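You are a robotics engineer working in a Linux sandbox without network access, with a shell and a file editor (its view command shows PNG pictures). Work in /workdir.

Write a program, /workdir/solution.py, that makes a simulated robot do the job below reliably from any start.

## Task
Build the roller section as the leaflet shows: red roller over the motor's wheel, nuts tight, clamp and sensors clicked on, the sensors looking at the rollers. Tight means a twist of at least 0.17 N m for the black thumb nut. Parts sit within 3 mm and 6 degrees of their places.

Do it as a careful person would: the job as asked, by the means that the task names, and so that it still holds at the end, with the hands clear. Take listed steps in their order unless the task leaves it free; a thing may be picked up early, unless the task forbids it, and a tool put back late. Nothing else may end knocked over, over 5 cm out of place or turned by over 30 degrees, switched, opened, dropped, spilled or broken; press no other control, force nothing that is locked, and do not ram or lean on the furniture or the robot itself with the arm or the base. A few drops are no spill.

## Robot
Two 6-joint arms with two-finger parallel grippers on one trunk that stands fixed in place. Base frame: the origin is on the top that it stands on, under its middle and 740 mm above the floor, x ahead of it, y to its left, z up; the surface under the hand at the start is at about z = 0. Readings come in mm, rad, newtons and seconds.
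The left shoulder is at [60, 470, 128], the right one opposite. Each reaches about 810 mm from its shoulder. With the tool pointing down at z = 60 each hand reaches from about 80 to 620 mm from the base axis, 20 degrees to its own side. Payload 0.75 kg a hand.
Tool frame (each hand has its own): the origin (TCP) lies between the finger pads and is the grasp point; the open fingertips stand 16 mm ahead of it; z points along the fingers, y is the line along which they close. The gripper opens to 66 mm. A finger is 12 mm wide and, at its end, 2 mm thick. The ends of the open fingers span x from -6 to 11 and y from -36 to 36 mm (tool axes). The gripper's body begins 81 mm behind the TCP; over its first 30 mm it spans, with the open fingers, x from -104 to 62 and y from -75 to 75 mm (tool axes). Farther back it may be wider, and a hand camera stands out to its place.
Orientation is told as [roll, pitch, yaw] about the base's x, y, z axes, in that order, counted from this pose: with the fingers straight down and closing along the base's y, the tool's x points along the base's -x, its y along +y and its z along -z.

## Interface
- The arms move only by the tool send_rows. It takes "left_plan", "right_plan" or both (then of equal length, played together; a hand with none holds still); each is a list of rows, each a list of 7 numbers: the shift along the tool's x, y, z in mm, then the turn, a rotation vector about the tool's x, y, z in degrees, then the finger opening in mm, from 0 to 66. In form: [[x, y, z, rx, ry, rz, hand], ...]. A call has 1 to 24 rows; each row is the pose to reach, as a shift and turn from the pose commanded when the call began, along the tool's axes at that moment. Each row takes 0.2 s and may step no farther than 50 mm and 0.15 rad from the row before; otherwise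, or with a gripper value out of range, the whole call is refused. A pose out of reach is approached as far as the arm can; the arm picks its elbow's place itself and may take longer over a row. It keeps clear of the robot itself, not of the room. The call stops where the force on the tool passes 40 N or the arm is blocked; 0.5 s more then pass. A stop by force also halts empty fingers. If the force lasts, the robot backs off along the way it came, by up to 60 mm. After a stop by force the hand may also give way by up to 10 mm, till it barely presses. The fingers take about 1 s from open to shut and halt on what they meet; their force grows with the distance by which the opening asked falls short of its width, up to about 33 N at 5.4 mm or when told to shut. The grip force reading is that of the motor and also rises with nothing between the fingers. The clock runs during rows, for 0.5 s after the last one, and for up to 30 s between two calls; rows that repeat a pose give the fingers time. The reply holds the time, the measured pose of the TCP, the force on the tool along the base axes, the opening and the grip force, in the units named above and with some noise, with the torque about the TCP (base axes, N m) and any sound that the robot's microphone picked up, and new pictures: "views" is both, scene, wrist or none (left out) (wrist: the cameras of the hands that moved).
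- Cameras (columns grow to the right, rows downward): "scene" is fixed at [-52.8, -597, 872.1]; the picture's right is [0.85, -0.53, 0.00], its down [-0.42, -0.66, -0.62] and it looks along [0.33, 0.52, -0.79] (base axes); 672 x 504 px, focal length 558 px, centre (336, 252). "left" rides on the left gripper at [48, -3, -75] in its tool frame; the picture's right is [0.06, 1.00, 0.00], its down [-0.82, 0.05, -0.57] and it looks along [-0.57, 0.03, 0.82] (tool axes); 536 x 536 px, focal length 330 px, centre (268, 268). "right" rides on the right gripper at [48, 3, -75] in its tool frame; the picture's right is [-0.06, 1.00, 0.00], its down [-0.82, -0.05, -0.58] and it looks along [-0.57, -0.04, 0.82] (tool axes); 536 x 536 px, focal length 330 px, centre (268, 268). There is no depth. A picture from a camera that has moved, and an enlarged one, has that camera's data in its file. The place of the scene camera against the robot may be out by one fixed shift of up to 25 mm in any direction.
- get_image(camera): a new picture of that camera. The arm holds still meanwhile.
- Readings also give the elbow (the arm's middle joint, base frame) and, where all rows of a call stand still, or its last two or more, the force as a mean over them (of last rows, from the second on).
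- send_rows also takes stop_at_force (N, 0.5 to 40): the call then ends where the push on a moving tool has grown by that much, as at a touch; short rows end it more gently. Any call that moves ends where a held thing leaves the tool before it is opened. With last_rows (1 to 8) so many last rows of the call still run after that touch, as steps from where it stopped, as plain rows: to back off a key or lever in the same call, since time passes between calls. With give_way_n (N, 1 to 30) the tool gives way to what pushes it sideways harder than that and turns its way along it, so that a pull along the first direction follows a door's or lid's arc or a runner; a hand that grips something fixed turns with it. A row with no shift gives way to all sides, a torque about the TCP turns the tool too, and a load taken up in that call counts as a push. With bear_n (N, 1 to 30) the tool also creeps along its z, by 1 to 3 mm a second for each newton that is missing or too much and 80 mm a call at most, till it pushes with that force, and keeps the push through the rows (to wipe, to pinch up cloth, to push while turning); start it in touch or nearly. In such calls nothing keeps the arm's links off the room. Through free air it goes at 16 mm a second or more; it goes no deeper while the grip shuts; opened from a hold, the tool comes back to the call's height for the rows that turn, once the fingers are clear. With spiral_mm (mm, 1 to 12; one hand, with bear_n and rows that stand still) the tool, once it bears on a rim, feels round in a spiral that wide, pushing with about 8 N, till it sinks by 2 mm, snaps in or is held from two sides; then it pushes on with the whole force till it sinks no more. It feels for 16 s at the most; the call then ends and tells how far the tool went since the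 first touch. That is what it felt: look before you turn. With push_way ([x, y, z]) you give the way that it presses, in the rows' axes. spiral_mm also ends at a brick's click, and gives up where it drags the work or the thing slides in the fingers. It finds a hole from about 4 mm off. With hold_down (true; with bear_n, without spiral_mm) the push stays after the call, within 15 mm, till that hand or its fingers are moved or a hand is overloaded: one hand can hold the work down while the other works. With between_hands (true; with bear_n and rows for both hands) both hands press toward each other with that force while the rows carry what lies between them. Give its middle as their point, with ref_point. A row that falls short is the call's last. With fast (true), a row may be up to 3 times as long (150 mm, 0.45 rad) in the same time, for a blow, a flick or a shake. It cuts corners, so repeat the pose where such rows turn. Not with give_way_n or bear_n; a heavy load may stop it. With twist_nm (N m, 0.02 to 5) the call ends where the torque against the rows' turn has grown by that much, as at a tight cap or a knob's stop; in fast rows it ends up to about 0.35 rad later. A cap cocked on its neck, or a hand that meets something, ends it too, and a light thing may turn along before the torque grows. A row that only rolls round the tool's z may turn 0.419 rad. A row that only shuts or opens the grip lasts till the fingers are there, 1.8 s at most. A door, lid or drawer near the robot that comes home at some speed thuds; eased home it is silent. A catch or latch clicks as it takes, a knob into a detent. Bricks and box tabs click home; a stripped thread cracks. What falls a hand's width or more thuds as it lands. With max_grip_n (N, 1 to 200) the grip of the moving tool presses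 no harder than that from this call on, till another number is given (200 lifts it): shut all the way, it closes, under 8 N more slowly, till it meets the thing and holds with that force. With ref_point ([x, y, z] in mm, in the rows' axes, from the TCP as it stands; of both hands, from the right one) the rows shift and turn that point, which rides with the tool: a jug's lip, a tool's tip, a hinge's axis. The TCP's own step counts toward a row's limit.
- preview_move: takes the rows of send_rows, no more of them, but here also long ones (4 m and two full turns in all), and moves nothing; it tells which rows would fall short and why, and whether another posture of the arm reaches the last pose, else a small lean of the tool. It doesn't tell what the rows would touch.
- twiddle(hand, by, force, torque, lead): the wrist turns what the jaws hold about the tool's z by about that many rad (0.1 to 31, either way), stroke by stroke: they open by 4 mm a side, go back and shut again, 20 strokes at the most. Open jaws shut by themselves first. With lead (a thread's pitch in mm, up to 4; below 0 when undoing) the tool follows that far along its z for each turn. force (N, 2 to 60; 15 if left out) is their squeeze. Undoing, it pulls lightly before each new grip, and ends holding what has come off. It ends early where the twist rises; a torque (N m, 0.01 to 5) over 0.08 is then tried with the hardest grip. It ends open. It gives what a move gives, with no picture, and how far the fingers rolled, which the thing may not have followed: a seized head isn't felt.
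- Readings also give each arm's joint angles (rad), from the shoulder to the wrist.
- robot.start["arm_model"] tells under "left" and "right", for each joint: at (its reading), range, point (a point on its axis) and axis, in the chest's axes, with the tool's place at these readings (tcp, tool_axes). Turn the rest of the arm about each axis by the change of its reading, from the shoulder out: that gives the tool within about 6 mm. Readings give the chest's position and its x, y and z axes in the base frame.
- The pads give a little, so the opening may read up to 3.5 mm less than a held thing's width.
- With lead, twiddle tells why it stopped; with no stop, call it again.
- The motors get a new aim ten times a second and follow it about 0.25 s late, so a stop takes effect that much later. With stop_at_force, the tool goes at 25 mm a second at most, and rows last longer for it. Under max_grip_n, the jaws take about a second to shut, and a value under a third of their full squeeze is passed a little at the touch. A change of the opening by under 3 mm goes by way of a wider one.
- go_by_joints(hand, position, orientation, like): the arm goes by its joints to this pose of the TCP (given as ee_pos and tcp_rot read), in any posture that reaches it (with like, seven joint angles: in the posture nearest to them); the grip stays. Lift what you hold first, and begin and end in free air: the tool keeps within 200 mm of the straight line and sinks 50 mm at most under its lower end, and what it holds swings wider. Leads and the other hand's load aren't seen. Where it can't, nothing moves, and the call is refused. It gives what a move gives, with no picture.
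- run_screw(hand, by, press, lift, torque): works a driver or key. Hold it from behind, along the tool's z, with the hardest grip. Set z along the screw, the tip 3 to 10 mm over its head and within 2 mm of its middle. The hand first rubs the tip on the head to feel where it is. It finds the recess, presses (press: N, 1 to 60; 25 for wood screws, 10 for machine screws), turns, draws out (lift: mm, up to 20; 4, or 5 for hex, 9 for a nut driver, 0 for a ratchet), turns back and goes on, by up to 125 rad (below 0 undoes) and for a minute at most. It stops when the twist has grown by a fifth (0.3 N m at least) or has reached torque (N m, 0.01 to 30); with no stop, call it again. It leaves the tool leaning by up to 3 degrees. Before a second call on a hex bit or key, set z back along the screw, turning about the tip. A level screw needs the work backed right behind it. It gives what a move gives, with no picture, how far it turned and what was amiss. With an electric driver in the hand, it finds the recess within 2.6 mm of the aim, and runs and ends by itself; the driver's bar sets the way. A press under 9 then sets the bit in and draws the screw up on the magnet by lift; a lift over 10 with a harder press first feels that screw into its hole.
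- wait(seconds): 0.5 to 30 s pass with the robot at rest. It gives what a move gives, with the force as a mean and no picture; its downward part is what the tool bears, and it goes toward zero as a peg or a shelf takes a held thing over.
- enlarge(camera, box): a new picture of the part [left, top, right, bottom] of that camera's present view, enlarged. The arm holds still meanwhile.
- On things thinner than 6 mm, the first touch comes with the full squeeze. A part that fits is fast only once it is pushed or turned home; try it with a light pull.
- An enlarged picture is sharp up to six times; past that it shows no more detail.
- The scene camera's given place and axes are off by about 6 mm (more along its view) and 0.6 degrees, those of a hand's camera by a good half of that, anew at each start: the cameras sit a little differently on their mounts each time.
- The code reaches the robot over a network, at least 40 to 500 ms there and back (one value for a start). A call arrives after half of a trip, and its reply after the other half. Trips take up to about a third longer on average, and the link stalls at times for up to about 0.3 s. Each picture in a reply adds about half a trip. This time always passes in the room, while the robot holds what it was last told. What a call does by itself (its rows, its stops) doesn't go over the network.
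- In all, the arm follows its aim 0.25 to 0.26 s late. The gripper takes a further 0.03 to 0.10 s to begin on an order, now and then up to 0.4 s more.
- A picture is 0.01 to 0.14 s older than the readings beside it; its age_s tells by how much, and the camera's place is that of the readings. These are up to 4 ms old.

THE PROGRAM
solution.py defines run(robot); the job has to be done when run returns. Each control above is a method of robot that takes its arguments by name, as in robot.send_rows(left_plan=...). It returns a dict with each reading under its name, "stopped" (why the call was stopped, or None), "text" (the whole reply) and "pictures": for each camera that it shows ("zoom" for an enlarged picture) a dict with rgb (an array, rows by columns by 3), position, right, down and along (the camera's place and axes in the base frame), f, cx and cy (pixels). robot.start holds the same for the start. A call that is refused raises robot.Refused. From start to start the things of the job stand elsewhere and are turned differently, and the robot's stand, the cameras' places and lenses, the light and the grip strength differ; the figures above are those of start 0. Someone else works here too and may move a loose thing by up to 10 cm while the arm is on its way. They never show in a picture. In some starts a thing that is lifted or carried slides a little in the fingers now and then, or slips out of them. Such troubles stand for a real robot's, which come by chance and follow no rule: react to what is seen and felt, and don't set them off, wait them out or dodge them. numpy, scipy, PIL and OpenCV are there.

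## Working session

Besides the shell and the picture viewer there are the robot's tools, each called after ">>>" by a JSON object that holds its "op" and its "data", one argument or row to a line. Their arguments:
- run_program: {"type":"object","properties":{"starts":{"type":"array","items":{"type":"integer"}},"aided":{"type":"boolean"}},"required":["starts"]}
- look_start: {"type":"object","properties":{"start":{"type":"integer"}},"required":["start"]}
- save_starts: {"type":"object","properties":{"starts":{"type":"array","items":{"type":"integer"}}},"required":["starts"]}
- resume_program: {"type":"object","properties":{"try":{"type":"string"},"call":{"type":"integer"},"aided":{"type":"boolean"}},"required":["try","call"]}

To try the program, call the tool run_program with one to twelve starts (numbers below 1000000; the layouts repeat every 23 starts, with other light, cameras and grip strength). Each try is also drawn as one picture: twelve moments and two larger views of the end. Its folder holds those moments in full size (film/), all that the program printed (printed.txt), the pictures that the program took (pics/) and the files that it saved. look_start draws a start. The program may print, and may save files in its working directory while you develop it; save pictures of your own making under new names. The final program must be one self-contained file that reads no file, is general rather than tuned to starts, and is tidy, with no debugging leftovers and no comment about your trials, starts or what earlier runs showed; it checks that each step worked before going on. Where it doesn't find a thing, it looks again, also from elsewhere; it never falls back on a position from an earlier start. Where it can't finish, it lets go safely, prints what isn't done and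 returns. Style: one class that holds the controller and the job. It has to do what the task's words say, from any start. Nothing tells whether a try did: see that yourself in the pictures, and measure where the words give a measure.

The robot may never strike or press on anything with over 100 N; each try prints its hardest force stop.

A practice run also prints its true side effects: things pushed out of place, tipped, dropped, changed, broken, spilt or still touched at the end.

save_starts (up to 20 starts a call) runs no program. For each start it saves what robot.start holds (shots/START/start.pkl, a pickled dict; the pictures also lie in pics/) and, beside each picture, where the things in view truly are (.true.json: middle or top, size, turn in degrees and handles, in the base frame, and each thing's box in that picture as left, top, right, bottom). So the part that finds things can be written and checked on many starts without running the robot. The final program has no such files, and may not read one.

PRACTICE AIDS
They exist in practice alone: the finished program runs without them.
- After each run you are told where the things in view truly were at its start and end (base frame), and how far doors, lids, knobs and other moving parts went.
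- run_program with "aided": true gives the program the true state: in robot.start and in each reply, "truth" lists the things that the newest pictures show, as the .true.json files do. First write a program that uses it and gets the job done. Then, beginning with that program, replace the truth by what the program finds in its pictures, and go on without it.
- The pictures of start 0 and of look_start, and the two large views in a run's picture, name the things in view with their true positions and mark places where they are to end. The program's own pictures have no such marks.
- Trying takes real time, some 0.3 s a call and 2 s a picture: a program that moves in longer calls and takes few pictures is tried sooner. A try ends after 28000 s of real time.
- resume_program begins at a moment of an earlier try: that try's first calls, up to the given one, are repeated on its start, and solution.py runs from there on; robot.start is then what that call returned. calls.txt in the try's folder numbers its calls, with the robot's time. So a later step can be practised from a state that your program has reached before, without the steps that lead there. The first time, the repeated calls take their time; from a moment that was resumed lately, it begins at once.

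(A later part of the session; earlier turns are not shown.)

```bash
cd /workdir/src; cat c1_belief.py c2_move.py
```

```text
# ------------------------------------------------------------------------------------------ job
STIFFNESS = np.array([43.0, 265.0, 227.0, 10.0, 37.0, 10.4])  # N m/rad of each joint's servo
SAG = np.array([0.0, 2.45, 1.9, 10.0, 3.0, 0.0]) * 1e-3  # rad per N m of weight
FRICTION = np.array([2.2, 10.0, 6.6, 2.5, 3.0, 2.9]) * 1e-3  # rad that an aim must lead for the joint to move
SCATTER = np.array([1.1, 1.2, 2.2, 1.8, 2.0, 1.8]) * 1e-3  # rad by which a small move misses
SLACK = spread(0.6, 0.15)  # what the arm's model leaves unexplained
SLIP = spread((4, 0.7, 4), (2, 8, 2))  # how a part may slide in the fingers
GRIP = spread(0.3, (1.0, 1.0, 0.5))  # how a part may settle in the fingers as it is lifted
WIDE, PLAY, GAP = 66.0, 12.0, 2.5  # the widest opening, that to spare around a part, the height of the last look
TRIES = 4
NUDGES = [(0, 0), (0, 0), (0.7, 0), (-0.7, 0), (0, 0.6), (0, -0.6), (0, 0), (1.4, 0), (-1.4, 0),
          (0.8, 0.8), (-0.8, -0.8), (0.8, -0.8), (-0.8, 0.8)]  # where to feel for a seat, along the tool's x and y
PLACES = [(460, 210, 0), (530, 400, 0), (350, 350, 0), (200, 300, 0), (290, 250, 90), (290, 420, 30), (420, 330, 60),
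          (600, 330, 0), (170, 200, 60), (170, 40, 0), (450, 60, 0), (420, 500, 0)]  # where to look: x, y and yaw


class RollerSection:
    """The controller and the job. A step that fails raises RuntimeError."""

    def __init__(self, robot):
        self.robot = robot
        self.cov, self.nodes = np.zeros((0, 0)), []
        self.arms = [self.new_arm(side) for side in ("left", "right")]
        self.plate = self.new_node(np.eye(4), SLACK, name="plate", kind=PLATE, known=False)
        self.parts = [self.new_node(np.eye(4), SLACK, name=name, kind=kind, known=False, seat=None)
                      for name, kind in KINDS.items() for _ in range(kind.count)]
        self.sounds, self.done = "", 0
        self.read(robot.start)

    # ------------------------------------------------------------ what is believed
    def new_node(self, T, cov, parent=None, **more):
        """A pose in the filter, told in its parent's axes."""
        node = Bag(T=T, parent=parent, span=slice(len(self.cov), len(self.cov) + len(cov)), **more)
        self.cov = block_diag(self.cov, cov)
        self.nodes.append(node)
        return node

    def new_arm(self, side):
        start = self.robot.start
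        arm = Bag(side=side, sign=1 if side == "left" else -1, chain=read_chain(start, side), q=None, aim=None,
                  opening=WIDE, held=None, parked=False, drag=np.zeros((6, 2)), drag_cov=np.array([np.diag([f, f / 2]) ** 2 / 4 for f in FRICTION]))
        arm.mount = inv(self.tool_reading(start, side)) @ as_picture(start["pictures"][side]).told
        errors = np.r_[np.radians([0.7, 0.7, 0.7, 2, 2, 2.5]), [0.004] * 6, np.radians([0.05, 0.2, 0.5, 0.5])]
        arm.wrist = self.new_node(None, np.diag(errors ** 2), arm=arm, errors=np.zeros(len(errors)))
        arm.tool = self.new_node(np.eye(4), SLACK, arm.wrist)
        arm.camera = self.new_node(arm.mount, spread((2.6, 2.6, 5), 0.22), arm.tool)
        return arm

    def bend(self, arm, q):
        """How the true joint angles depend on the arm's error terms."""
        return np.c_[np.eye(6), np.diag(q - arm.chain.at), np.diag(weight_torques(arm.chain, q))[:, 1:5]]

    def slopes(self, node):
        """A node's pose in the base frame, and its Jacobian by the filter's state."""
        G = np.zeros((6, len(self.cov)))
        if node is None:
            return np.eye(4), G
        if node.T is None:
            bend = self.bend(node.arm, node.arm.q)
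            T, J, _ = forward(node.arm.chain, node.arm.q + bend @ node.errors)
            G[:, node.span] = adjoint(pose(turn=T[:3, :3].T)) @ J @ bend
            return T, G
        T, G = self.slopes(node.parent)
        G = adjoint(inv(node.T)) @ G
        G[:, node.span] += np.eye(6)
        return T @ node.T, G

    def where(self, node):
        return self.slopes(node)[0]

    def relative(self, node, viewer):
        """A node's pose in another's axes, with its Jacobian."""
        (A, GA), (B, GB) = self.slopes(viewer), self.slopes(node)
        T = inv(A) @ B
        return T, GB - adjoint(inv(T)) @ GA

    def loosen(self, node, cov):
        self.cov[node.span, node.span] += cov

    def restart(self, node, parent, T, cov):
        """Forgets what was believed about a node."""
        node.parent, node.T = parent, T
        self.cov[node.span] = self.cov[:, node.span] = 0
        self.loosen(node, cov)

    def attach(self, node, parent):
        """From now on the node moves with this parent."""
        A = np.eye(len(self.cov))
        node.T, A[node.span] = self.relative(node, parent)
        node.parent, self.cov = parent, A @ self.cov @ A.T

    def things(self):
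        return [node for node in [self.plate] + self.parts if node.known]

    def loose(self, name=None):
        """The known parts that lie about."""
        return [part for part in self.parts if part.known and part.parent is None and name in (None, part.name)]

    def scene(self, arm, but=None):
        """The fingers and the known things, in the axes of the arm's camera. Rollers lie on a dark tray."""
        view = inv(self.where(arm.camera))
        scene = [(fingers(round(arm.width * 2) / 2), inv(arm.camera.T))]
        scene += [(node.kind.model, view @ self.where(node)) for node in self.things() if node is not but]
        for part in self.loose():
            if part.kind.rest and abs(part.T[2, 3] - part.kind.rest) < 2.5:
                scene.append((TRAY, view @ flat(*part.T[:2, 3], 0, yaw_of(part.T @ turned(z=90)) - 90)))
        return scene

    def measure(self, arm, picture, node, more=0.0, search=None):
        """Fits a node's model to a picture, where the filter expects it; more widens that expectation."""
        T, H = self.relative(node, arm.camera)
        if node is arm.tool:
            model, others = fingers(round(arm.width, 1), "black"), self.scene(arm)[1:]
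        else:
            model, others = node.kind.model, self.scene(arm, node)
        S = H @ self.cov @ H.T + more + spread(0.02, 0.005)
        found = fit(picture, model, T, S, others, search)
        found.node, found.more, found.H, found.S, found.move = node, more, H, S, six(inv(T) @ found.T)
        return found

    def accept(self, found):
        """Takes a measurement into the filter."""
        self.loosen(found.node, found.more)
        gain = self.cov @ found.H.T @ np.linalg.inv(found.S)
        change = gain @ found.move
        self.cov -= gain @ (found.S - found.cov) @ gain.T
        self.cov = (self.cov + self.cov.T) / 2
        for node in self.nodes:
            if node.T is None:
                node.errors = node.errors + change[node.span]
            else:
                node.T = node.T @ step(change[node.span])

    def observe(self, arm, picture, node, least=0.55, search=None):
        """Measures a node and, where the picture bears it out, takes that in."""
        found = self.measure(arm, picture, node, search=search)
        if found.support > least:
            self.accept(found)
        return found.support > least

    # ------------------------------------------------------------ readings and pictures
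    @staticmethod
    def tool_reading(reply, side):
        return pose(reply[side + "_ee_pos"], Rotation.from_euler("xyz", reply[side + "_tcp_rot"]).as_matrix() @ TOOL_DOWN)

    def read(self, reply):
        """Takes in a reply's readings; the joint angles are sharpened by the tool's pose."""
        self.reply = reply
        self.sounds += reply.get("text", "")
        for arm in self.arms:
            q = np.array(reply[arm.side + "_joint angles"], float)[JOINTS]
            T, J, _ = forward(arm.chain, q)
            weights = np.r_[[1 / 0.07] * 3, [1 / 0.0006] * 3]
            rows = np.vstack([J * weights[:, None], np.eye(6) / 0.0005])
            miss = np.r_[between(T, self.tool_reading(reply, arm.side)) * weights, np.zeros(6)]
            self.arrive(arm, q + np.linalg.lstsq(rows, miss, rcond=None)[0])
            arm.width = float(reply[arm.side + "_width"])
        return reply

    def arrive(self, arm, q):
        """The farther an arm has gone, the less its local errors are known."""
        if arm.q is not None:
            gone = length((q - arm.q) * (1.5, 1.5, 0.7, 1, 0.7, 0.4))
            keep, span = np.exp(-gone / 0.8), arm.tool.span
            arm.tool.T = step(six(arm.tool.T) * keep)
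            self.cov[span] *= keep
            self.cov[:, span] *= keep
            self.loosen(arm.tool, (1 - keep ** 2) * SLACK)
            arm.drag_cov += np.array([np.diag([f, f / 2]) ** 2 for f in FRICTION]) * (0.001 + 0.06 * min(gone, 1))
        arm.q = q

    def look(self, arm):
        """A new picture of the hand's camera, with fresh readings."""
        self.read(self.robot.send_rows(**{arm.side + "_plan": [[0, 0, 0, 0, 0, 0, arm.opening]]}, views="wrist"))
        return as_picture(self.reply["pictures"][arm.side])
    # ------------------------------------------------------------ moving
    def joints_for(self, arm, T, near=None):
        """The joint readings at which the tool truly has this pose, or None."""
        chain, goal, q = arm.chain, T @ inv(arm.tool.T), near
        if near is None:
            q = np.array([0.0, 0.2, 1.3, 0.0, 1.6, 0.0])
            heading = lambda P: np.arctan2(*(P[:2, 3] - chain.point[0, :2])[::-1])
            q[0] = (heading(goal) - heading(forward(chain, q)[0])) * chain.axis[0, 2]
            now, J, _ = forward(chain, q)
            q[ROLL] = between(now, goal)[3:] @ J[3:, ROLL]
        true = backward(chain, goal, q)
        if true is None:
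            return None
        if near is None:
            true[ROLL] = wrap(true[ROLL], 2 * np.pi)
        q = true - arm.wrist.errors[:6]
        return true - self.bend(arm, q) @ arm.wrist.errors

    def reaches(self, arm, T, elbow=0.6):
        """The joint readings for a pose that is well within reach, or None. The upper arm mustn't lean far back."""
        q = self.joints_for(arm, T)
        if q is not None and q[ELBOW] > elbow and q[SHOULDER] > -0.75:
            if (q > arm.chain.limits[:, 0] + 0.1).all() and (q < arm.chain.limits[:, 1] - 0.1).all():
                return q
        return None

    def aim_for(self, arm, q, way=0.0):
        """The joint aims that hold the arm at q, or that bring it there against friction going this way."""
        return q - SAG * weight_torques(arm.chain, q) - arm.drag[:, 0] + way * (FRICTION + arm.drag[:, 1])

    def send(self, arm, aims, **options):
        """Plays joint aims as rows."""
        poses = [arm.aim]
        for aim in aims:
            last = poses[-1]
            change = six(inv(last) @ forward(arm.chain, aim)[0])
            n = int(max(length(change[:3]) / 48, length(change[3:]) / 0.14)) + 1
            poses += [last @ step(change * k / n) for k in range(1, n + 1)]
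        for k in range(1, len(poses), 20):
            rows = [six(inv(arm.aim) @ T) * np.r_[1, 1, 1, [180 / np.pi] * 3] for T in poses[k:k + 20]]
            plan = [[float(v) for v in row] + [arm.opening] for row in rows]
            self.read(self.robot.send_rows(**{arm.side + "_plan": plan}, **options))
            arm.aim, arm.parked = poses[k:k + 20][-1], False
            if self.reply["stopped"]:
                arm.aim = self.tool_reading(self.reply, arm.side)
                raise RuntimeError(f"the {arm.side} arm was stopped: {self.reply['stopped']}")

    def jump(self, arm, q):
        """Goes to these joint readings by the robot's own path, which also makes the commanded pose known."""
        T = forward(arm.chain, self.aim_for(arm, q))[0]
        angles = Rotation.from_matrix(T[:3, :3] @ TOOL_DOWN).as_euler("xyz")
        self.read(self.robot.go_by_joints(hand=arm.side, position=T[:3, 3].tolist(), orientation=angles.tolist(),
                                          like=np.insert(q, 2, 0.0).tolist()))
        arm.aim = self.tool_reading(self.reply, arm.side) if self.reply["stopped"] else T

    def drive(self, arm, path, free=True):
        """Leads the joints along a path and leaves them in the middle of their friction. In free air it learns it."""
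        aims, way, last, begin = [], np.zeros(6), arm.q, arm.q
        for q in path:
            moves = np.abs(q - last) > 3e-4
            way, last = np.where(moves, np.sign(q - last), way), np.where(moves, q, last)
            aims.append(self.aim_for(arm, q, way))
        self.send(arm, aims + [aims[-1]] * 2 + [self.aim_for(arm, path[-1])])
        for j in np.flatnonzero(way * free):
            slope, cov = np.array([1.0, -way[j]]), arm.drag_cov[j]
            noise = SCATTER[j] * (1 if abs(path[-1][j] - begin[j]) < 0.03 else 2)
            gain = cov @ slope / (slope @ cov @ slope + noise ** 2)
            arm.drag[j] += gain * np.clip(arm.q[j] - path[-1][j], -FRICTION[j] - noise, FRICTION[j] + noise)
            arm.drag[j, 1] = np.clip(arm.drag[j, 1], -0.6 * FRICTION[j], FRICTION[j])
            cov -= np.outer(gain, slope @ cov)

    def line(self, arm, q, A, B, pace):
        """Joint readings along the straight line from pose A, at q, to pose B, easing in and out."""
        end = self.joints_for(arm, B)
        if end is None:
            raise RuntimeError(f"the {arm.side} arm can't reach there")
        turn = max(np.abs(end - q).max(), length(between(A, B)[3:]))
        n = int(1.3 * max(length(B[:3, 3] - A[:3, 3]) / pace, turn / 0.13)) + 2
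        path, first, last = [], *(forward(arm.chain, at)[0] for at in (q, end))
        for t in np.arange(1, n) / n:
            t -= 0.05 * np.sin(2 * np.pi * t)
            near = q + t * (end - q)
            T = pose(first[:3, 3] + t * (last[:3, 3] - first[:3, 3]), forward(arm.chain, near)[0][:3, :3])
            found = backward(arm.chain, T, near)
            path.append(near if found is None else found)
        return path + [end]

    def move(self, arm, *goals, pace=35.0, free=True):
        """Takes the tool through these poses along straight lines."""
        path, A = [arm.q], self.where(arm.tool)
        for B in goals:
            path += self.line(arm, path[-1], A, B, pace)
            A = B
        self.drive(arm, path[1:], free)

    def servo(self, arm, goal, points=((0, 0, 0),), tolerance=0.4, gap=0.0):
        """Lines these points of the tool up with where they are at the goal, which a dip by the gap then reaches.

        Small moves scatter, so it uses few joints and goes on till one comes out well. Returns their number.
        """
        arms = np.asarray(points, float) @ goal[:3, :3].T
        rows = [np.c_[np.eye(3), -skew(r)] / [[tolerance], [tolerance], [1.5]] / np.sqrt(len(arms)) for r in arms]
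        rows = np.vstack(rows + [np.c_[np.zeros((3, 3)), np.eye(3) / np.radians(1.5)]])
        for count in range(14):
            J = forward(arm.chain, arm.q)[1]
            swing, height = J[:, SHOULDER] / J[2, SHOULDER], np.eye(6)[2]
            W = np.vstack([rows - np.outer(rows @ swing, height), height / 1.8])
            miss = W @ (between(self.where(arm.tool), goal) + gap * swing)
            if length(miss) < 1 + 0.04 * count:
                break
            options = []
            for chosen in list(itertools.product((False, True), repeat=6))[1:]:
                j, change = np.flatnonzero(chosen), np.zeros(6)
                A = W @ J[:, j]
                change[j] = np.linalg.lstsq(A, miss, rcond=None)[0]
                options.append((length(A @ change[j] - miss) ** 2 + 0.5 * ((A * SCATTER[j]) ** 2).sum(), change))
            self.drive(arm, [arm.q + min(options, key=lambda option: option[0])[1]])
        return count

    def dip(self, arm, depth):
        """Lowers the tool by the shoulder alone, so that the other joints stay where they are."""
        change = -depth / forward(arm.chain, arm.q)[1][2, SHOULDER] * np.eye(6)[SHOULDER]
        self.drive(arm, [arm.q + change * t for t in (0.5, 1.0)], free=False)

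    def press(self, arm, force):
        """Pushes straight down with this force (N), then eases off."""
        torques = -force * forward(arm.chain, arm.q)[1][2] * 1e-3
        way = np.clip(torques / STIFFNESS / FRICTION, -1, 1) * (np.arange(6) < 3)
        aims = [self.aim_for(arm, arm.q, way) + t * torques / STIFFNESS for t in (0.2, 0.4, 0.6, 0.8, 1, 1, 1)]
        self.send(arm, aims)
        self.send(arm, [self.aim_for(arm, arm.q)] * 2)

    def set_fingers(self, arm, opening):
        arm.opening = float(opening)
        self.read(self.robot.send_rows(**{arm.side + "_plan": [[0, 0, 0, 0, 0, 0, arm.opening]]}))

    def relief(self):
        """The height of the known things on a 5 mm grid, widened by a margin."""
        things = [node for node in self.things() if all(node is not arm.held for arm in self.arms)]
        solids = [put(T, s.corners) for node in things for T in [self.where(node)] for s in node.kind.model.solids]
        solids.sort(key=lambda corners: corners[:, 2].max())
        heights = draw(np.zeros((300, 180), np.float32), [c[:, :2] / 5 + (10, 150) for c in solids],
                       [float(c[:, 2].max()) for c in solids])
        return cv2.dilate(heights, cv2.getStructuringElement(cv2.MORPH_ELLIPSE, (9, 9)))

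    def headroom(self, arm, A, B):
        """The height at which the tool, with what it holds, clears everything between two poses."""
        points = np.array([(x, s * (max(arm.width, arm.opening) / 2 + y), z)
                           for s in (-1, 0, 1) for x, y, z in ((3, 2, 16), (-12, 14, -15), (15, 14, -15))])
        if arm.held:
            points = np.vstack([points, put(arm.held.T, arm.held.kind.model.rows[::20, :3])])
        relief, need = self.relief(), 0.0
        q = self.joints_for(arm, A)
        poses = [A, B] + [forward(arm.chain, at)[0] for at in self.line(arm, arm.q if q is None else q, A, B, 20)]
        for T in poses:
            P = put(T, points)
            column, row = np.clip(P[:, :2] / 5 + (10, 150), 0, (179, 299)).astype(int).T
            floor = np.maximum(relief[row, column], 25 if arm.held else 60)
            need = max(need, (floor - P[:, 2]).max() + T[2, 3] + 16)
        return need

    def route(self, arm, goal):
        """Poses that lead up as far as needed, across, and down to the goal, keeping wide of the leaflet."""
        way = [self.where(arm.tool), goal]
        if length(way[0][:2, 3] - goal[:2, 3]) > 80:
            way[1:1] = [pose((440 - T[0, 3], 0, 0)) @ T for T in way if T[0, 3] > 500]
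        height = max(self.headroom(arm, A, B) for A, B in zip(way, way[1:]))
        high = [raised(T, max(0, height - T[2, 3])) for T in way]
        return high[int(way[0][2, 3] > height - 3):-1] + high[-1:] * int(goal[2, 3] < height - 3) + [goal]

    def travel(self, arm, goal):
        """Takes an arm to the goal, with the other one out of its way."""
        for other in self.arms:
            if other is not arm:
                self.park(other)
        self.move(arm, *self.route(arm, goal))

    def park(self, arm):
        if not arm.parked:
            goal = flat(290, 400 * arm.sign, 190, -20 * arm.sign) @ pose(turn=TOOL_DOWN)
            self.move(arm, *self.route(arm, goal))
            arm.parked = True

    def view(self, arm, at, distance, yaw=0.0, pitches=(10, 0, -10, -20, -30), lean=0.0):
        """Takes the camera to where it has this point in the clear part of its picture; False if it can't."""
        ray = arm.camera.T[:3, :3] @ unit(np.array([0, -0.33, 1.0]))
        for pitch in pitches:
            R = (turned(z=yaw) @ turned(lean, pitch))[:3, :3] @ TOOL_DOWN
            T = pose(at - R @ (arm.camera.T[:3, 3] + distance * ray), R)
            if self.reaches(arm, T) is not None and clearance(KEEP_OFF, put(T, hand_points(WIDE))).min() > 15:
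                arm.opening = WIDE
                self.travel(arm, T)
                return True
        return False
```

```bash
cd /workdir/src; cat c3_find.py
```

```text
    # ------------------------------------------------------------ finding things
    def see_fingers(self, arm, picture):
        """The fingers' edges tell where the camera sits on the hand."""
        return self.observe(arm, picture, arm.tool, 0.65)

    def find_plate(self):
        arm = self.arms[0]
        for at in ((300, 30, 0), (300, 130, 0), (300, -40, 0), (200, 30, 0), (400, 100, 0)):
            if not self.view(arm, np.array(at, float), 330, -10):
                continue
            picture = self.look(arm)
            for _, T in spot(picture, self.where(arm.camera), self.scene(arm), PLATE, [flat(0, 0, PLATE_TOP)])[:3]:
                self.restart(self.plate, None, T, spread((60, 60, 0.1), (0.02, 0.02, 10)))
                if self.observe(arm, picture, self.plate, 0.75, spread(8, 3)):
                    self.plate.known = True
                    return
        raise RuntimeError("the plate wasn't found")

    def calibrate(self, arm):
        """Looks at the plate from several sides, which shows the arm's errors."""
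        good = 0
        for along, distance, yaw, pitch, lean in ((40, 300, 10, 0, 0), (90, 210, 25, -5, -15), (110, 190, 0, 15, 10),
                                                  (60, 200, 90, 0, 0), (80, 230, 120, -20, 0), (90, 190, -60, 0, 0),
                                                  (130, 170, -90, 0, 15), (20, 170, 10, 0, -15)):
            at = put(self.where(self.plate), (-arm.sign * along, 0, 0))
            if self.view(arm, at, distance, -arm.sign * yaw, (pitch, pitch - 10, pitch + 10), arm.sign * lean):
                picture = self.look(arm)
                if good in (0, 4):
                    self.see_fingers(arm, picture)
                good += self.observe(arm, picture, self.plate, 0.7)
        if good < 4:
            raise RuntimeError(f"the {arm.side} camera doesn't make out the plate")

    def lay(self, part, T, mm=4.0, degrees=5.0):
        """Takes a part to lie loose at about this pose."""
        self.restart(part, None, T, level_spread(T, (mm, mm, 2 if part.kind.rest else 0.3), (0.2, 0.2, degrees)))
        part.known = True

    def in_sight(self, arm, picture, part):
        T = self.relative(part, arm.camera)[0]
        return in_sight(picture, part.kind.model, T, self.scene(arm, part))

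    def taken(self, kind, T):
        """Whether a part of this kind at this pose would be where a known one is."""
        points = put(T, kind.model.rows[::10, :3])
        return any((clearance(part.kind.model.solids, put(inv(self.where(part)), points)) < 3).mean() > 0.25
                   for part in self.parts if part.known)

    def notice(self, arm, picture, names):
        """Adds the parts of these kinds that a picture shows and that aren't known yet."""
        camera = self.where(arm.camera)
        for name in names:
            kind, missing = KINDS[name], [part for part in self.parts if part.name == name and not part.known]
            for _, T in spot(picture, camera, self.scene(arm), kind, [flat(0, 0, kind.rest)]) if missing else []:
                if missing and not self.taken(kind, T):
                    part = missing[-1]
                    self.lay(part, T)
                    found = self.measure(arm, picture, part) if self.in_sight(arm, picture, part) > 0.75 else None
                    part.known = bool(found) and found.support > 0.64 and found.count > 8
                    if part.known:
                        self.lay(missing.pop(), camera @ found.T)

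    def review(self, arm, picture):
        """Forgets the loose parts that a picture should show from near by but doesn't, and looks for them."""
        for part in self.loose():
            if self.relative(part, arm.camera)[0][2, 3] < 230 and self.in_sight(arm, picture, part) > 0.75:
                self.lay(part, part.T)
                part.known = self.observe(arm, picture, part, 0.5)
        self.notice(arm, picture, KINDS)

    def search(self, names, places):
        """Looks at one place after the other, until all parts of these kinds are known."""
        for x, y, yaw in places:
            if all(part.known for part in self.parts if part.name in names):
                break
            arm = self.arms[int(y < 0)]
            if self.view(arm, np.array([x, y, 0.0]), 320, -arm.sign * yaw):
                self.notice(arm, self.look(arm), names)

    def survey(self):
        for sign in (-1, 1):
            self.search(KINDS, [(x, sign * y, yaw) for x, y, yaw in PLACES[:4]])
        self.search(KINDS, [(x, sign * y, yaw) for sign in (1, -1) for x, y, yaw in PLACES[4:]])
```

```bash
cd /workdir/src; cat c4_job.py; cat experiments.py hook.py build.py
```

```text
    # ------------------------------------------------------------ choosing a way
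    def obstacles(self, near, but):
        """The solids that a hand at this point has to keep off."""
        placed = [(node, self.where(node)) for node in self.things() if node is not but]
        solids = [moved(s, T) for node, T in placed if length(T[:2, 3] - near[:2]) < 300 for s in node.kind.model.solids]
        return KEEP_OFF[1:] + [s for s in solids if length(np.clip(near, s.corners.min(0), s.corners.max(0)) - near) < 110]

    def effort(self, arm, T, kind, obstacles):
        """How awkward it is to have the tool at this pose, and above it; infinite if it can't be."""
        tilt = np.degrees(np.arccos(np.clip(-T[2, 2], -1, 1)))
        high = raised(T, max(50, 60 + np.ptp(kind.model.corners[:, 2]) - T[2, 3]))
        if tilt > 33 or length(put(high, (0, 0, -200)) - arm.chain.point[SHOULDER]) > 640:
            return np.inf
        joints = [self.reaches(arm, P, elbow) for P, elbow in ((T, 0.6), (high, 0.45))]
        if any(q is None for q in joints):
            return np.inf
        room = clearance(obstacles, put(T, hand_points(kind.width + PLAY))).min()
        return tilt / 20 + 0.2 * joints[0][ROLL] ** 2 + 6 * max(0, 1.1 - joints[0][ELBOW]) ** 2 + 4 * np.exp(-room / 5)

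    def ways(self, parts, seat, arms):
        """Ways for one hand to take one of these loose parts to a seat, the best first."""
        kind, ways = parts[0].kind, []
        around = [self.obstacles(T[:3, 3], parts[0] if T is seat else part) for part, T in
                  [(part, part.T) for part in parts] + [(None, seat)]]
        for arm in arms:
            taking = functools.cache(lambda k, key: self.effort(arm, np.reshape(key, (4, 4)), kind, around[k]))
            for grasp in kind.grasps:
                placing = self.effort(arm, seat @ grasp, kind, around[-1])
                for (k, part), turn in itertools.product(enumerate(parts), kind.turns) if placing < np.inf else []:
                    T = part.T @ turn @ grasp
                    if not kind.rest or T[2, 2] < -0.98:
                        cost = placing + taking(k, tuple(T.round(3).ravel()))
                        ways += [Bag(cost=cost, arm=arm, part=part, turn=turn, grasp=grasp)] * int(cost < np.inf)
        return sorted(ways, key=lambda way: way.cost)

    def relay(self, parts, seat):
        """A way to put one of these parts down where the other hand can take it on to its seat, and that spot."""
        kind, best = parts[0].kind, (np.inf, None, None)
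        size = length(kind.model.corners[:, :2]).max()
        spots = [np.array([x, y, 20.0]) for x in (175, 150) for y in (0, 60, -60, 120, -120)]
        spots.sort(key=lambda at: -min(40, clearance(self.obstacles(at, None), at[None] - UP * 12)[0] - size))
        for yaw in range(-90, -90 + kind.period, 30):
            spot = flat(*spots[0][:2], kind.rest, yaw)
            onward = self.ways([Bag(kind=kind, T=spot)], seat, self.arms)
            ways = self.ways(parts, spot, self.arms) if onward else []
            if ways and ways[0].cost + onward[0].cost < best[0]:
                best = ways[0].cost + onward[0].cost, ways[0], spot
        return best

    # ------------------------------------------------------------ handling parts
    def pick(self, way):
        """Grips a loose part. False if it no longer lies where it was seen."""
        arm, part, grasp = way.arm, way.part, way.grasp
        kind, seen = part.kind, part.T @ way.turn
        self.lay(part, seen)
        goal = lambda height: raised(self.where(part) @ grasp, height)
        top = put(seen, kind.model.corners)[:, 2].max() - put(goal(0), FINGERTIP)[2]
        arm.opening = WIDE
        self.travel(arm, goal(top + 35))
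        picture = self.look(arm)
        self.review(arm, picture)
        if not part.known or length(between(seen, part.T)[:3]) > 25 or not self.observe(arm, picture, part, 0.5):
            return False
        arm.opening = min(WIDE, kind.width + PLAY)
        for height in (top + 5, 0):
            self.move(arm, goal(height), pace=15)
            if not self.observe(arm, self.look(arm), part, 0.45):
                self.move(arm, goal(top + 35), pace=15)
                return False
        self.servo(arm, goal(0), tolerance=0.7)
        arm.held, part.home = part, part.T
        self.set_fingers(arm, 0)
        if not self.grips(arm):
            raise RuntimeError(f"the {part.name} isn't gripped as it should be")
        self.loosen(part, level_spread(part.T, (1.5, 1.5, 0.1), (0.3, 0.3, 2)))
        self.observe(arm, self.look(arm), part, 0.4)
        self.attach(part, arm.tool)
        self.loosen(part, adjoint(grasp) @ GRIP @ adjoint(grasp).T)
        return True

    def grips(self, arm):
        return arm.opening == 0 and -4.5 < arm.width - arm.held.kind.width < 2.5

    def track(self, arm, picture):
        """Measures how the held part sits in the fingers, and whether it has slid."""
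        part = arm.held
        carry = adjoint(inv(part.T))
        firm, slid = (self.measure(arm, picture, part, more) for more in (0.0, carry @ SLIP @ carry.T))
        far = slid.move @ np.linalg.solve(firm.S + slid.cov, slid.move) > 20
        found = slid if far and slid.support > firm.support else firm
        if found.support > 0.4:
            self.accept(found)
        return found.support > 0.4

    def sight(self, arm, guides):
        """Looks at the held part and at what it goes onto."""
        picture = self.look(arm)
        seen = [self.observe(arm, picture, node) for node in [self.plate] + guides]
        if not any(seen):
            raise RuntimeError("the plate can't be made out")
        if not self.track(arm, picture):
            raise RuntimeError(f"the {arm.held.name} can't be made out in the fingers")

    def seat_pose(self, kind, seat, guides):
        """Where a seat is in the base frame, given how the frames that carry it have come to sit."""
        pegs = put(seat, kind.pegs)
        if guides:
            nearest = [min(guides, key=lambda frame: abs(frame.seat[1, 3] - peg[1])) for peg in pegs]
            shifts = np.array([put(frame.T @ inv(frame.seat), peg) - peg for frame, peg in zip(nearest, pegs)])
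            span = pegs[1] - pegs[0]
            yaw = np.degrees(np.cross(span, shifts[1] - shifts[0])[2] / (span @ span))
            seat = seat @ flat(*shifts.mean(0)[:2], 0, yaw)
        return self.where(self.plate) @ seat

    def insert(self, arm, seat, guides):
        """Lines the held part up over its seat and dips it, here and there if need be, till it goes in."""
        part, kind = arm.held, arm.held.kind
        aside = 4 * np.sign(seat[1, 3]) * ("frame" in part.name)
        goal = lambda height, y=0.0: self.seat_pose(kind, seat, guides) @ pose((0, y, height)) @ inv(part.T)
        heights = lambda: put(inv(self.seat_pose(kind, seat, guides)) @ self.where(part), kind.pegs)[:, 2]
        self.travel(arm, goal(kind.rim + 26, aside))
        self.sight(arm, guides)
        self.move(arm, goal(kind.rim + GAP + 1, aside), pace=12)
        for nudge in NUDGES:
            for _ in range(2):
                self.sight(arm, guides)
                target = flat(*goal(0)[:2, :2] @ nudge) @ goal(kind.rim)
                far = length(between(self.where(arm.tool), target)[:2]) > 2
                self.servo(arm, target, put(part.T, kind.pegs), 0.35, GAP)
                if not far:
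                    break
            self.dip(arm, heights().mean() - kind.rim + 3.5)
            self.loosen(arm.tool, SLACK / 4)
            self.sight(arm, guides)
            if heights().max() < kind.rim - 1.5 or part.name == "nut":
                break
            self.dip(arm, heights().min() - kind.rim - GAP)
            self.loosen(arm.tool, SLACK / 4)
        else:
            raise RuntimeError(f"the {part.name} doesn't go onto its seat")
        if part.name == "nut":
            return
        self.move(arm, goal(0), pace=5, free=False)
        self.sounds = ""
        self.press(arm, 20 if kind.click else 6)
        self.loosen(arm.tool, SLACK / 4)
        self.sight(arm, guides)
        if heights().max() > 1.5:
            raise RuntimeError(f"the {part.name} doesn't go all the way down")

    def tighten(self, arm):
        """Runs the held nut down its stud and tightens it."""
        part = arm.held
        self.attach(part, self.plate)
        arm.held = None
        for _ in range(4):
            self.read(self.robot.twiddle(hand=arm.side, by=31, force=15, torque=0.25, lead=1))
            if self.reply["stopped"]:
                break
        arm.aim, arm.opening = forward(arm.chain, self.aim_for(arm, arm.q))[0], arm.width
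        self.move(arm, raised(self.where(arm.tool), 30), pace=10)
        self.jump(arm, arm.q)
        self.restart(part, self.plate, part.seat, spread((0.3, 0.3, 4), (0.5, 0.5, 10)))

    def release(self, arm, parent):
        """Opens the fingers and lifts them clear of the part."""
        part = arm.held
        self.attach(part, parent)
        self.loosen(part, spread(0.7, 0.7))
        arm.held = None
        self.set_fingers(arm, min(WIDE, part.kind.width + PLAY - 2))
        self.move(arm, raised(self.where(arm.tool), 30), pace=10)

    def set_down(self, arm, spot):
        """Puts the held part on the table."""
        part = arm.held
        goal = lambda height: raised(spot, height) @ inv(part.T)
        self.travel(arm, goal(12))
        picture = self.look(arm)
        self.track(arm, picture)
        self.move(arm, goal(-1), pace=5, free=False)
        self.release(arm, None)
        self.lay(part, flat(*part.T[:2, 3], part.kind.rest, yaw_of(part.T)))

    def inspect(self, arm, part):
        """Checks that a part sits in its place."""
        arm.opening = WIDE
        self.move(arm, raised(self.where(arm.tool), 25))
        picture = self.look(arm)
        self.observe(arm, picture, self.plate)
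        if not self.observe(arm, picture, part, 0.5):
            raise RuntimeError(f"the {part.name} isn't seen in its place")
        off = put(part.T, part.kind.model.corners) - put(part.seat, part.kind.model.corners)
        if np.abs(off).max() > 2.5:
            raise RuntimeError(f"the {part.name} doesn't sit right")

    def fetch(self, name, seat):
        """Gets a part of this kind into a hand that can take it to the seat, if need be by way of the table."""
        for _ in range(8):
            if not self.loose(name):
                self.search([name], [(x, sign * y, yaw) for sign in (-1, 1) for x, y, yaw in PLACES])
            if not self.loose(name):
                raise RuntimeError(f"no {name} is found")
            ways, spot = self.ways(self.loose(name), seat, self.arms), None
            if not ways or ways[0].cost > 8:
                cost, way, spot = self.relay(self.loose(name), seat)
                ways, spot = (ways, None) if ways and ways[0].cost < cost + 4 else ([way], spot)
            if ways[0] is None:
                raise RuntimeError(f"the {name} is out of reach")
            if self.pick(ways[0]):
                if spot is None:
                    return ways[0].arm
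                self.set_down(ways[0].arm, spot)
        raise RuntimeError(f"the {name} can't be picked up")

    def free_hands(self):
        """Puts back what a hand still holds, or looks for what it has lost."""
        for arm in self.arms:
            part = arm.held
            if part and self.grips(arm) and part.parent is arm.tool:
                self.set_down(arm, part.home)
            elif part:
                arm.held, part.known = None, False
                self.set_fingers(arm, min(WIDE, part.kind.width + PLAY))
                at = self.where(arm.tool)[:3, 3] * (1, 1, 0)
                self.move(arm, raised(self.where(arm.tool), 30), pace=15)
                if self.view(arm, at, 240):
                    self.notice(arm, self.look(arm), [part.name])

    def mount(self, name, seat, carriers):
        guides = [part for part in self.parts if part.name in carriers]
        for left in range(TRIES - 1, -1, -1):
            try:
                self.free_hands()
                arm = self.fetch(name, self.seat_pose(KINDS[name], seat, guides))
                part = arm.held
                self.insert(arm, seat, guides)
                part.seat = seat
                if name == "nut":
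                    self.tighten(arm)
                else:
                    self.release(arm, self.plate)
                break
            except RuntimeError:
                if not left:
                    raise
        self.inspect(arm, part)

    def prepare(self):
        for arm in self.arms:
            self.see_fingers(arm, as_picture(self.robot.start["pictures"][arm.side]))
            self.jump(arm, self.joints_for(arm, raised(self.where(arm.tool), 5)))
        self.find_plate()
        for arm in self.arms:
            self.calibrate(arm)
        self.survey()

    def build(self):
        self.prepare()
        for name, seat, carriers in STEPS:
            self.mount(name, seat, carriers)


def run(robot):
    RollerSection(robot).build()
def steps(job, *which):
    if not job.plate.known: job.prepare()
    for k in [k for w in which for k in range(int(w.split('-')[0]), int(w.split('-')[-1]) + 1)]:
        job.done = k
        name, seat, carriers = STEPS[k]
        if any(p.seat is None for p in job.parts if p.name in carriers): continue
        try: job.mount(*STEPS[k]); print(k, end=' ')
        except RuntimeError as e:
            say('FAILED', k, e); print('[%d %s]' % (k, e), end=' ')
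    job.free_hands()
    job.done += 1
    pickle.dump({a: b for a, b in vars(job).items() if a not in ('robot', 'reply')}, open('state_%d.pkl' % job.done, 'wb'))
def nutprobe(job):
    name, seat, _ = STEPS[4]
    arm = job.fetch(name, job.seat_pose(KINDS[name], seat, []))
    part = arm.held
    job.insert(arm, seat, [])
    def rep(tag):
        r = job.reply
        say(tag, 'nut', s6(six(inv(job.where(job.plate)) @ job.where(part))), 'q7 %.3f' % arm.q[ROLL], 'aim7 %.3f' % backward(arm.chain, arm.aim, arm.q)[ROLL], 'F', r[arm.side + '_ft_force'], 'M', r[arm.side + '_wrist_torque'], 'w', arm.width)
    rep('start')
    job.press(arm, 4); rep('pressed'); job.sight(arm, [])
    for d in ((6, 0), (-6, 0), (0, 6), (0, -6)):
        c = job.aim_for(arm, arm.q); T = forward(arm.chain, c)[0]
        job.send(arm, [backward(arm.chain, pose((*d, 0)) @ T, c)] * 2); rep('side %s' % (d,))
        job.send(arm, [c] * 2); rep('back')
    job.sight(arm, [])
    down = -4 * forward(arm.chain, arm.q)[1][2] * 1e-3 / STIFFNESS
    c = job.aim_for(arm, arm.q, np.eye(6)[SHOULDER]) + down
    job.send(arm, [c] * 2); rep('bearing')
    for k in range(1, 9):
        job.send(arm, [c + np.eye(6)[ROLL] * 0.4 * k]); rep('turn')
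    job.sight(arm, [])
    job.press(arm, -3); rep('pulled'); job.sight(arm, [])
import pickle, time, traceback, sys, copy
from PIL import Image
np.set_printoptions(suppress=True, linewidth=200, precision=2)
TRIES = 2; NUDGES = NUDGES[:6]
LOG = dict(drive=[], meas=[], pics=[], calls=[])
_f = open('dev.txt', 'w')
def say(*a):
    print(*a, file=_f, flush=True)
def s6(v): return '[' + ' '.join('%.2f' % x for x in v[:3]) + ' | ' + ' '.join('%.2f' % x for x in np.degrees(v[3:])) + ']'
class Spy:
    def __init__(s, robot): s._r = robot; s.start = robot.start; s.Refused = robot.Refused; s.n = 0; s.t = 0; s.raw = []
    def __getattr__(s, name):
        f = getattr(s._r, name)
        def g(**k):
            s.n += 1
            r = f(**k)
            s.t = r.get('t', s.t)
            for p in r.get('pictures', {}).values(): s.raw.append({a: b for a, b in p.items() if a != 'rgb'}); s.raw[-1]['n'] = s.n
            LOG['calls'].append((s.n, name, k, {a: b for a, b in r.items() if a not in ('pictures', 'truth')}))
            t = r.get('text', '')
            extra = [l for l in t.split('\n') if l and 'joints allow' not in l and not l.startswith(('t:', 'left_', 'right_', 'chest', 'picture', 'Picture'))]
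            if (r.get('stopped') or extra): say('   #%d %s:' % (s.n, name), r.get('stopped'), ' / '.join(extra)[:400])
            return r
        return g
class Dev(RollerSection):
    def look(s, arm):
        p = super().look(arm)
        p.n = s.robot.n
        return p
    def measure(s, arm, pictures, node, *a, **k):
        f = super().measure(arm, pictures, node, *a, **k)
        name = 'fingers' if node is arm.tool else 'plate' if node is s.plate else node.name
        ns = [getattr(pictures, 'n', 0)]
        rec = dict(n=ns, side=arm.side, name=name, T=f.T, guess=f.T @ inv(step(f.move)), S=f.S, cov=f.cov, support=f.support, count=f.count, q=arm.q.copy(), width=arm.width,
                   camera=s.where(arm.camera), mount=arm.camera.T.copy(), held=arm.held.name if arm.held else None, taken=False, wide=np.any(f.more),
                   things=[(p.name, s.where(p), p.parent is s.plate, p is node) for p in s.parts if p.known], plate=s.where(s.plate))
        f.rec = rec; LOG['meas'].append(rec)
        say('   pic', ns, arm.side[0], name, 'sup %.2f n %d' % (f.support, f.count), 'move', s6(f.move), 'sd', s6(np.sqrt(np.diag(f.cov))), 'sw %.1f' % getattr(f, 'swell', 0), 'wide' if np.any(f.more) else '')
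        return f
    def accept(s, f):
        f.rec['taken'] = True
        super().accept(f)
    def drive(s, arm, path, free=True):
        q0, drag = arm.q.copy(), arm.drag.copy()
        try: super().drive(arm, path, free)
        finally: LOG['drive'].append(dict(n=s.robot.n, side=arm.side, q0=q0, path=np.array(path), q=arm.q.copy(), drag=drag, free=free, held=arm.held.name if arm.held else None))
    def servo(s, arm, goal, *a, **k):
        n, m0 = s.robot.n, between(s.where(arm.tool), goal)
        ok = super().servo(arm, goal, *a, **k)
        say('   #%d servo' % s.robot.n, s.robot.n - n, 'calls from', s6(m0), 'to', s6(between(s.where(arm.tool), goal)))
        return ok
    def mount(s, *a, **k):
        state = {a: b for a, b in vars(s).items() if a not in ('robot', 'reply')}
        pickle.dump(state, open('state_%d.pkl' % s.done, 'wb'))
        say('==== step', s.done, a[0], 'call', s.robot.n)
        super().mount(*a, **k)
    def set_fingers(s, arm, opening):
        super().set_fingers(arm, opening)
        say('   #%d fingers' % s.robot.n, opening, '->', arm.width, s.reply[arm.side + '_finger_force'])
    def sight(s, arm, guides):
        super().sight(arm, guides)
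        say('   held in plate', s6(six(inv(s.where(s.plate)) @ s.where(arm.held))), 'F', s.reply[arm.side + '_ft_force'], 'w', arm.width)
    def pick(s, way):
        say('#%d t=%.0f cpu=%.0f pick' % (s.robot.n, s.robot.t, time.process_time()), way.arm.side, way.part.name, 'cost %.2f' % way.cost, s6(between(pose(turn=TOOL_DOWN), way.part.T @ way.turn @ way.grasp)))
        ok = super().pick(way)
        say('   picked', ok)
        return ok
def _wrap(name):
    f = getattr(RollerSection, name)
    def g(s, *a, **k):
        words = [getattr(x, 'side', None) or getattr(x, 'name', None) or (x if isinstance(x, (str, int, float)) else '') for x in a]
        say('#%d t=%.0f cpu=%.0f %s' % (s.robot.n, s.robot.t, time.process_time(), name), *words)
        try: return f(s, *a, **k)
        except RuntimeError as e:
            say('  !! %s: %s' % (name, e)); raise
    setattr(Dev, name, g)
for _n in ('find_plate', 'calibrate', 'survey', 'insert', 'set_down', 'release', 'press', 'tighten', 'inspect', 'search', 'relay', 'free_hands', 'dip', 'fetch'):
    if hasattr(RollerSection, _n): _wrap(_n)
exec(open('/workdir/src/experiments.py').read())
def run(robot):
    spy = Spy(robot)
    if len(DEV) > 1 and DEV[1].endswith('.pkl'):
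        job = Dev.__new__(Dev); vars(job).update(pickle.load(open(DEV.pop(1), 'rb'))); job.robot = spy
        for p in job.parts: p.kind = KINDS[p.name]
        job.plate.kind = PLATE; job.reply = robot.start
    else: job = Dev(spy)
    try:
        globals()[DEV[0]](job, *DEV[1:]) if DEV else job.build()
    except Exception:
        say(traceback.format_exc()); print(traceback.format_exc()[-300:])
    finally:
        for a in job.arms: say(a.side, 'errors', np.degrees(a.wrist.errors[:6]), a.wrist.errors[6:12] * 100, np.degrees(a.wrist.errors[12:]), 'mount', s6(six(inv(a.mount) @ a.camera.T)), 'drag', (a.drag.T * 1000).round(1).tolist())
        say('plate', s6(six(job.plate.T)))
        for p in job.parts: say(p.name, p.known, s6(six(job.where(p))), 'mounted ' + s6(six(inv(p.seat) @ p.T)) if p.seat is not None else '')
        say('calls', spy.n, 't', spy.t, 'cpu', time.process_time())
        LOG['raw'] = spy.raw; LOG['chains'] = {a.side: vars(a.chain) for a in job.arms}; LOG['mounts'] = {a.side: a.mount for a in job.arms}
        pickle.dump(LOG, open('log.pkl', 'wb'))
import sys
parts=['a_geometry.py','ab_models.py','b_vision.py','bb_spot.py','c1_belief.py','c2_move.py','c3_find.py','c4_job.py']
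import os
src=''.join(open('/workdir/src/'+p).read() for p in parts if os.path.exists('/workdir/src/'+p))
open('/workdir/dev/sol.py','w').write(src)
if len(sys.argv)>1:
    mode=sys.argv[1]
    if mode=='final': open('/workdir/solution.py','w').write(src)
    else: open('/workdir/solution.py','w').write("import os\nos.environ['OMP_NUM_THREADS']='1';os.environ['OPENBLAS_NUM_THREADS']='1'\n"+src+'\n\nDEV='+repr(sys.argv[2:])+'\n'+open('/workdir/src/hook.py').read())
```

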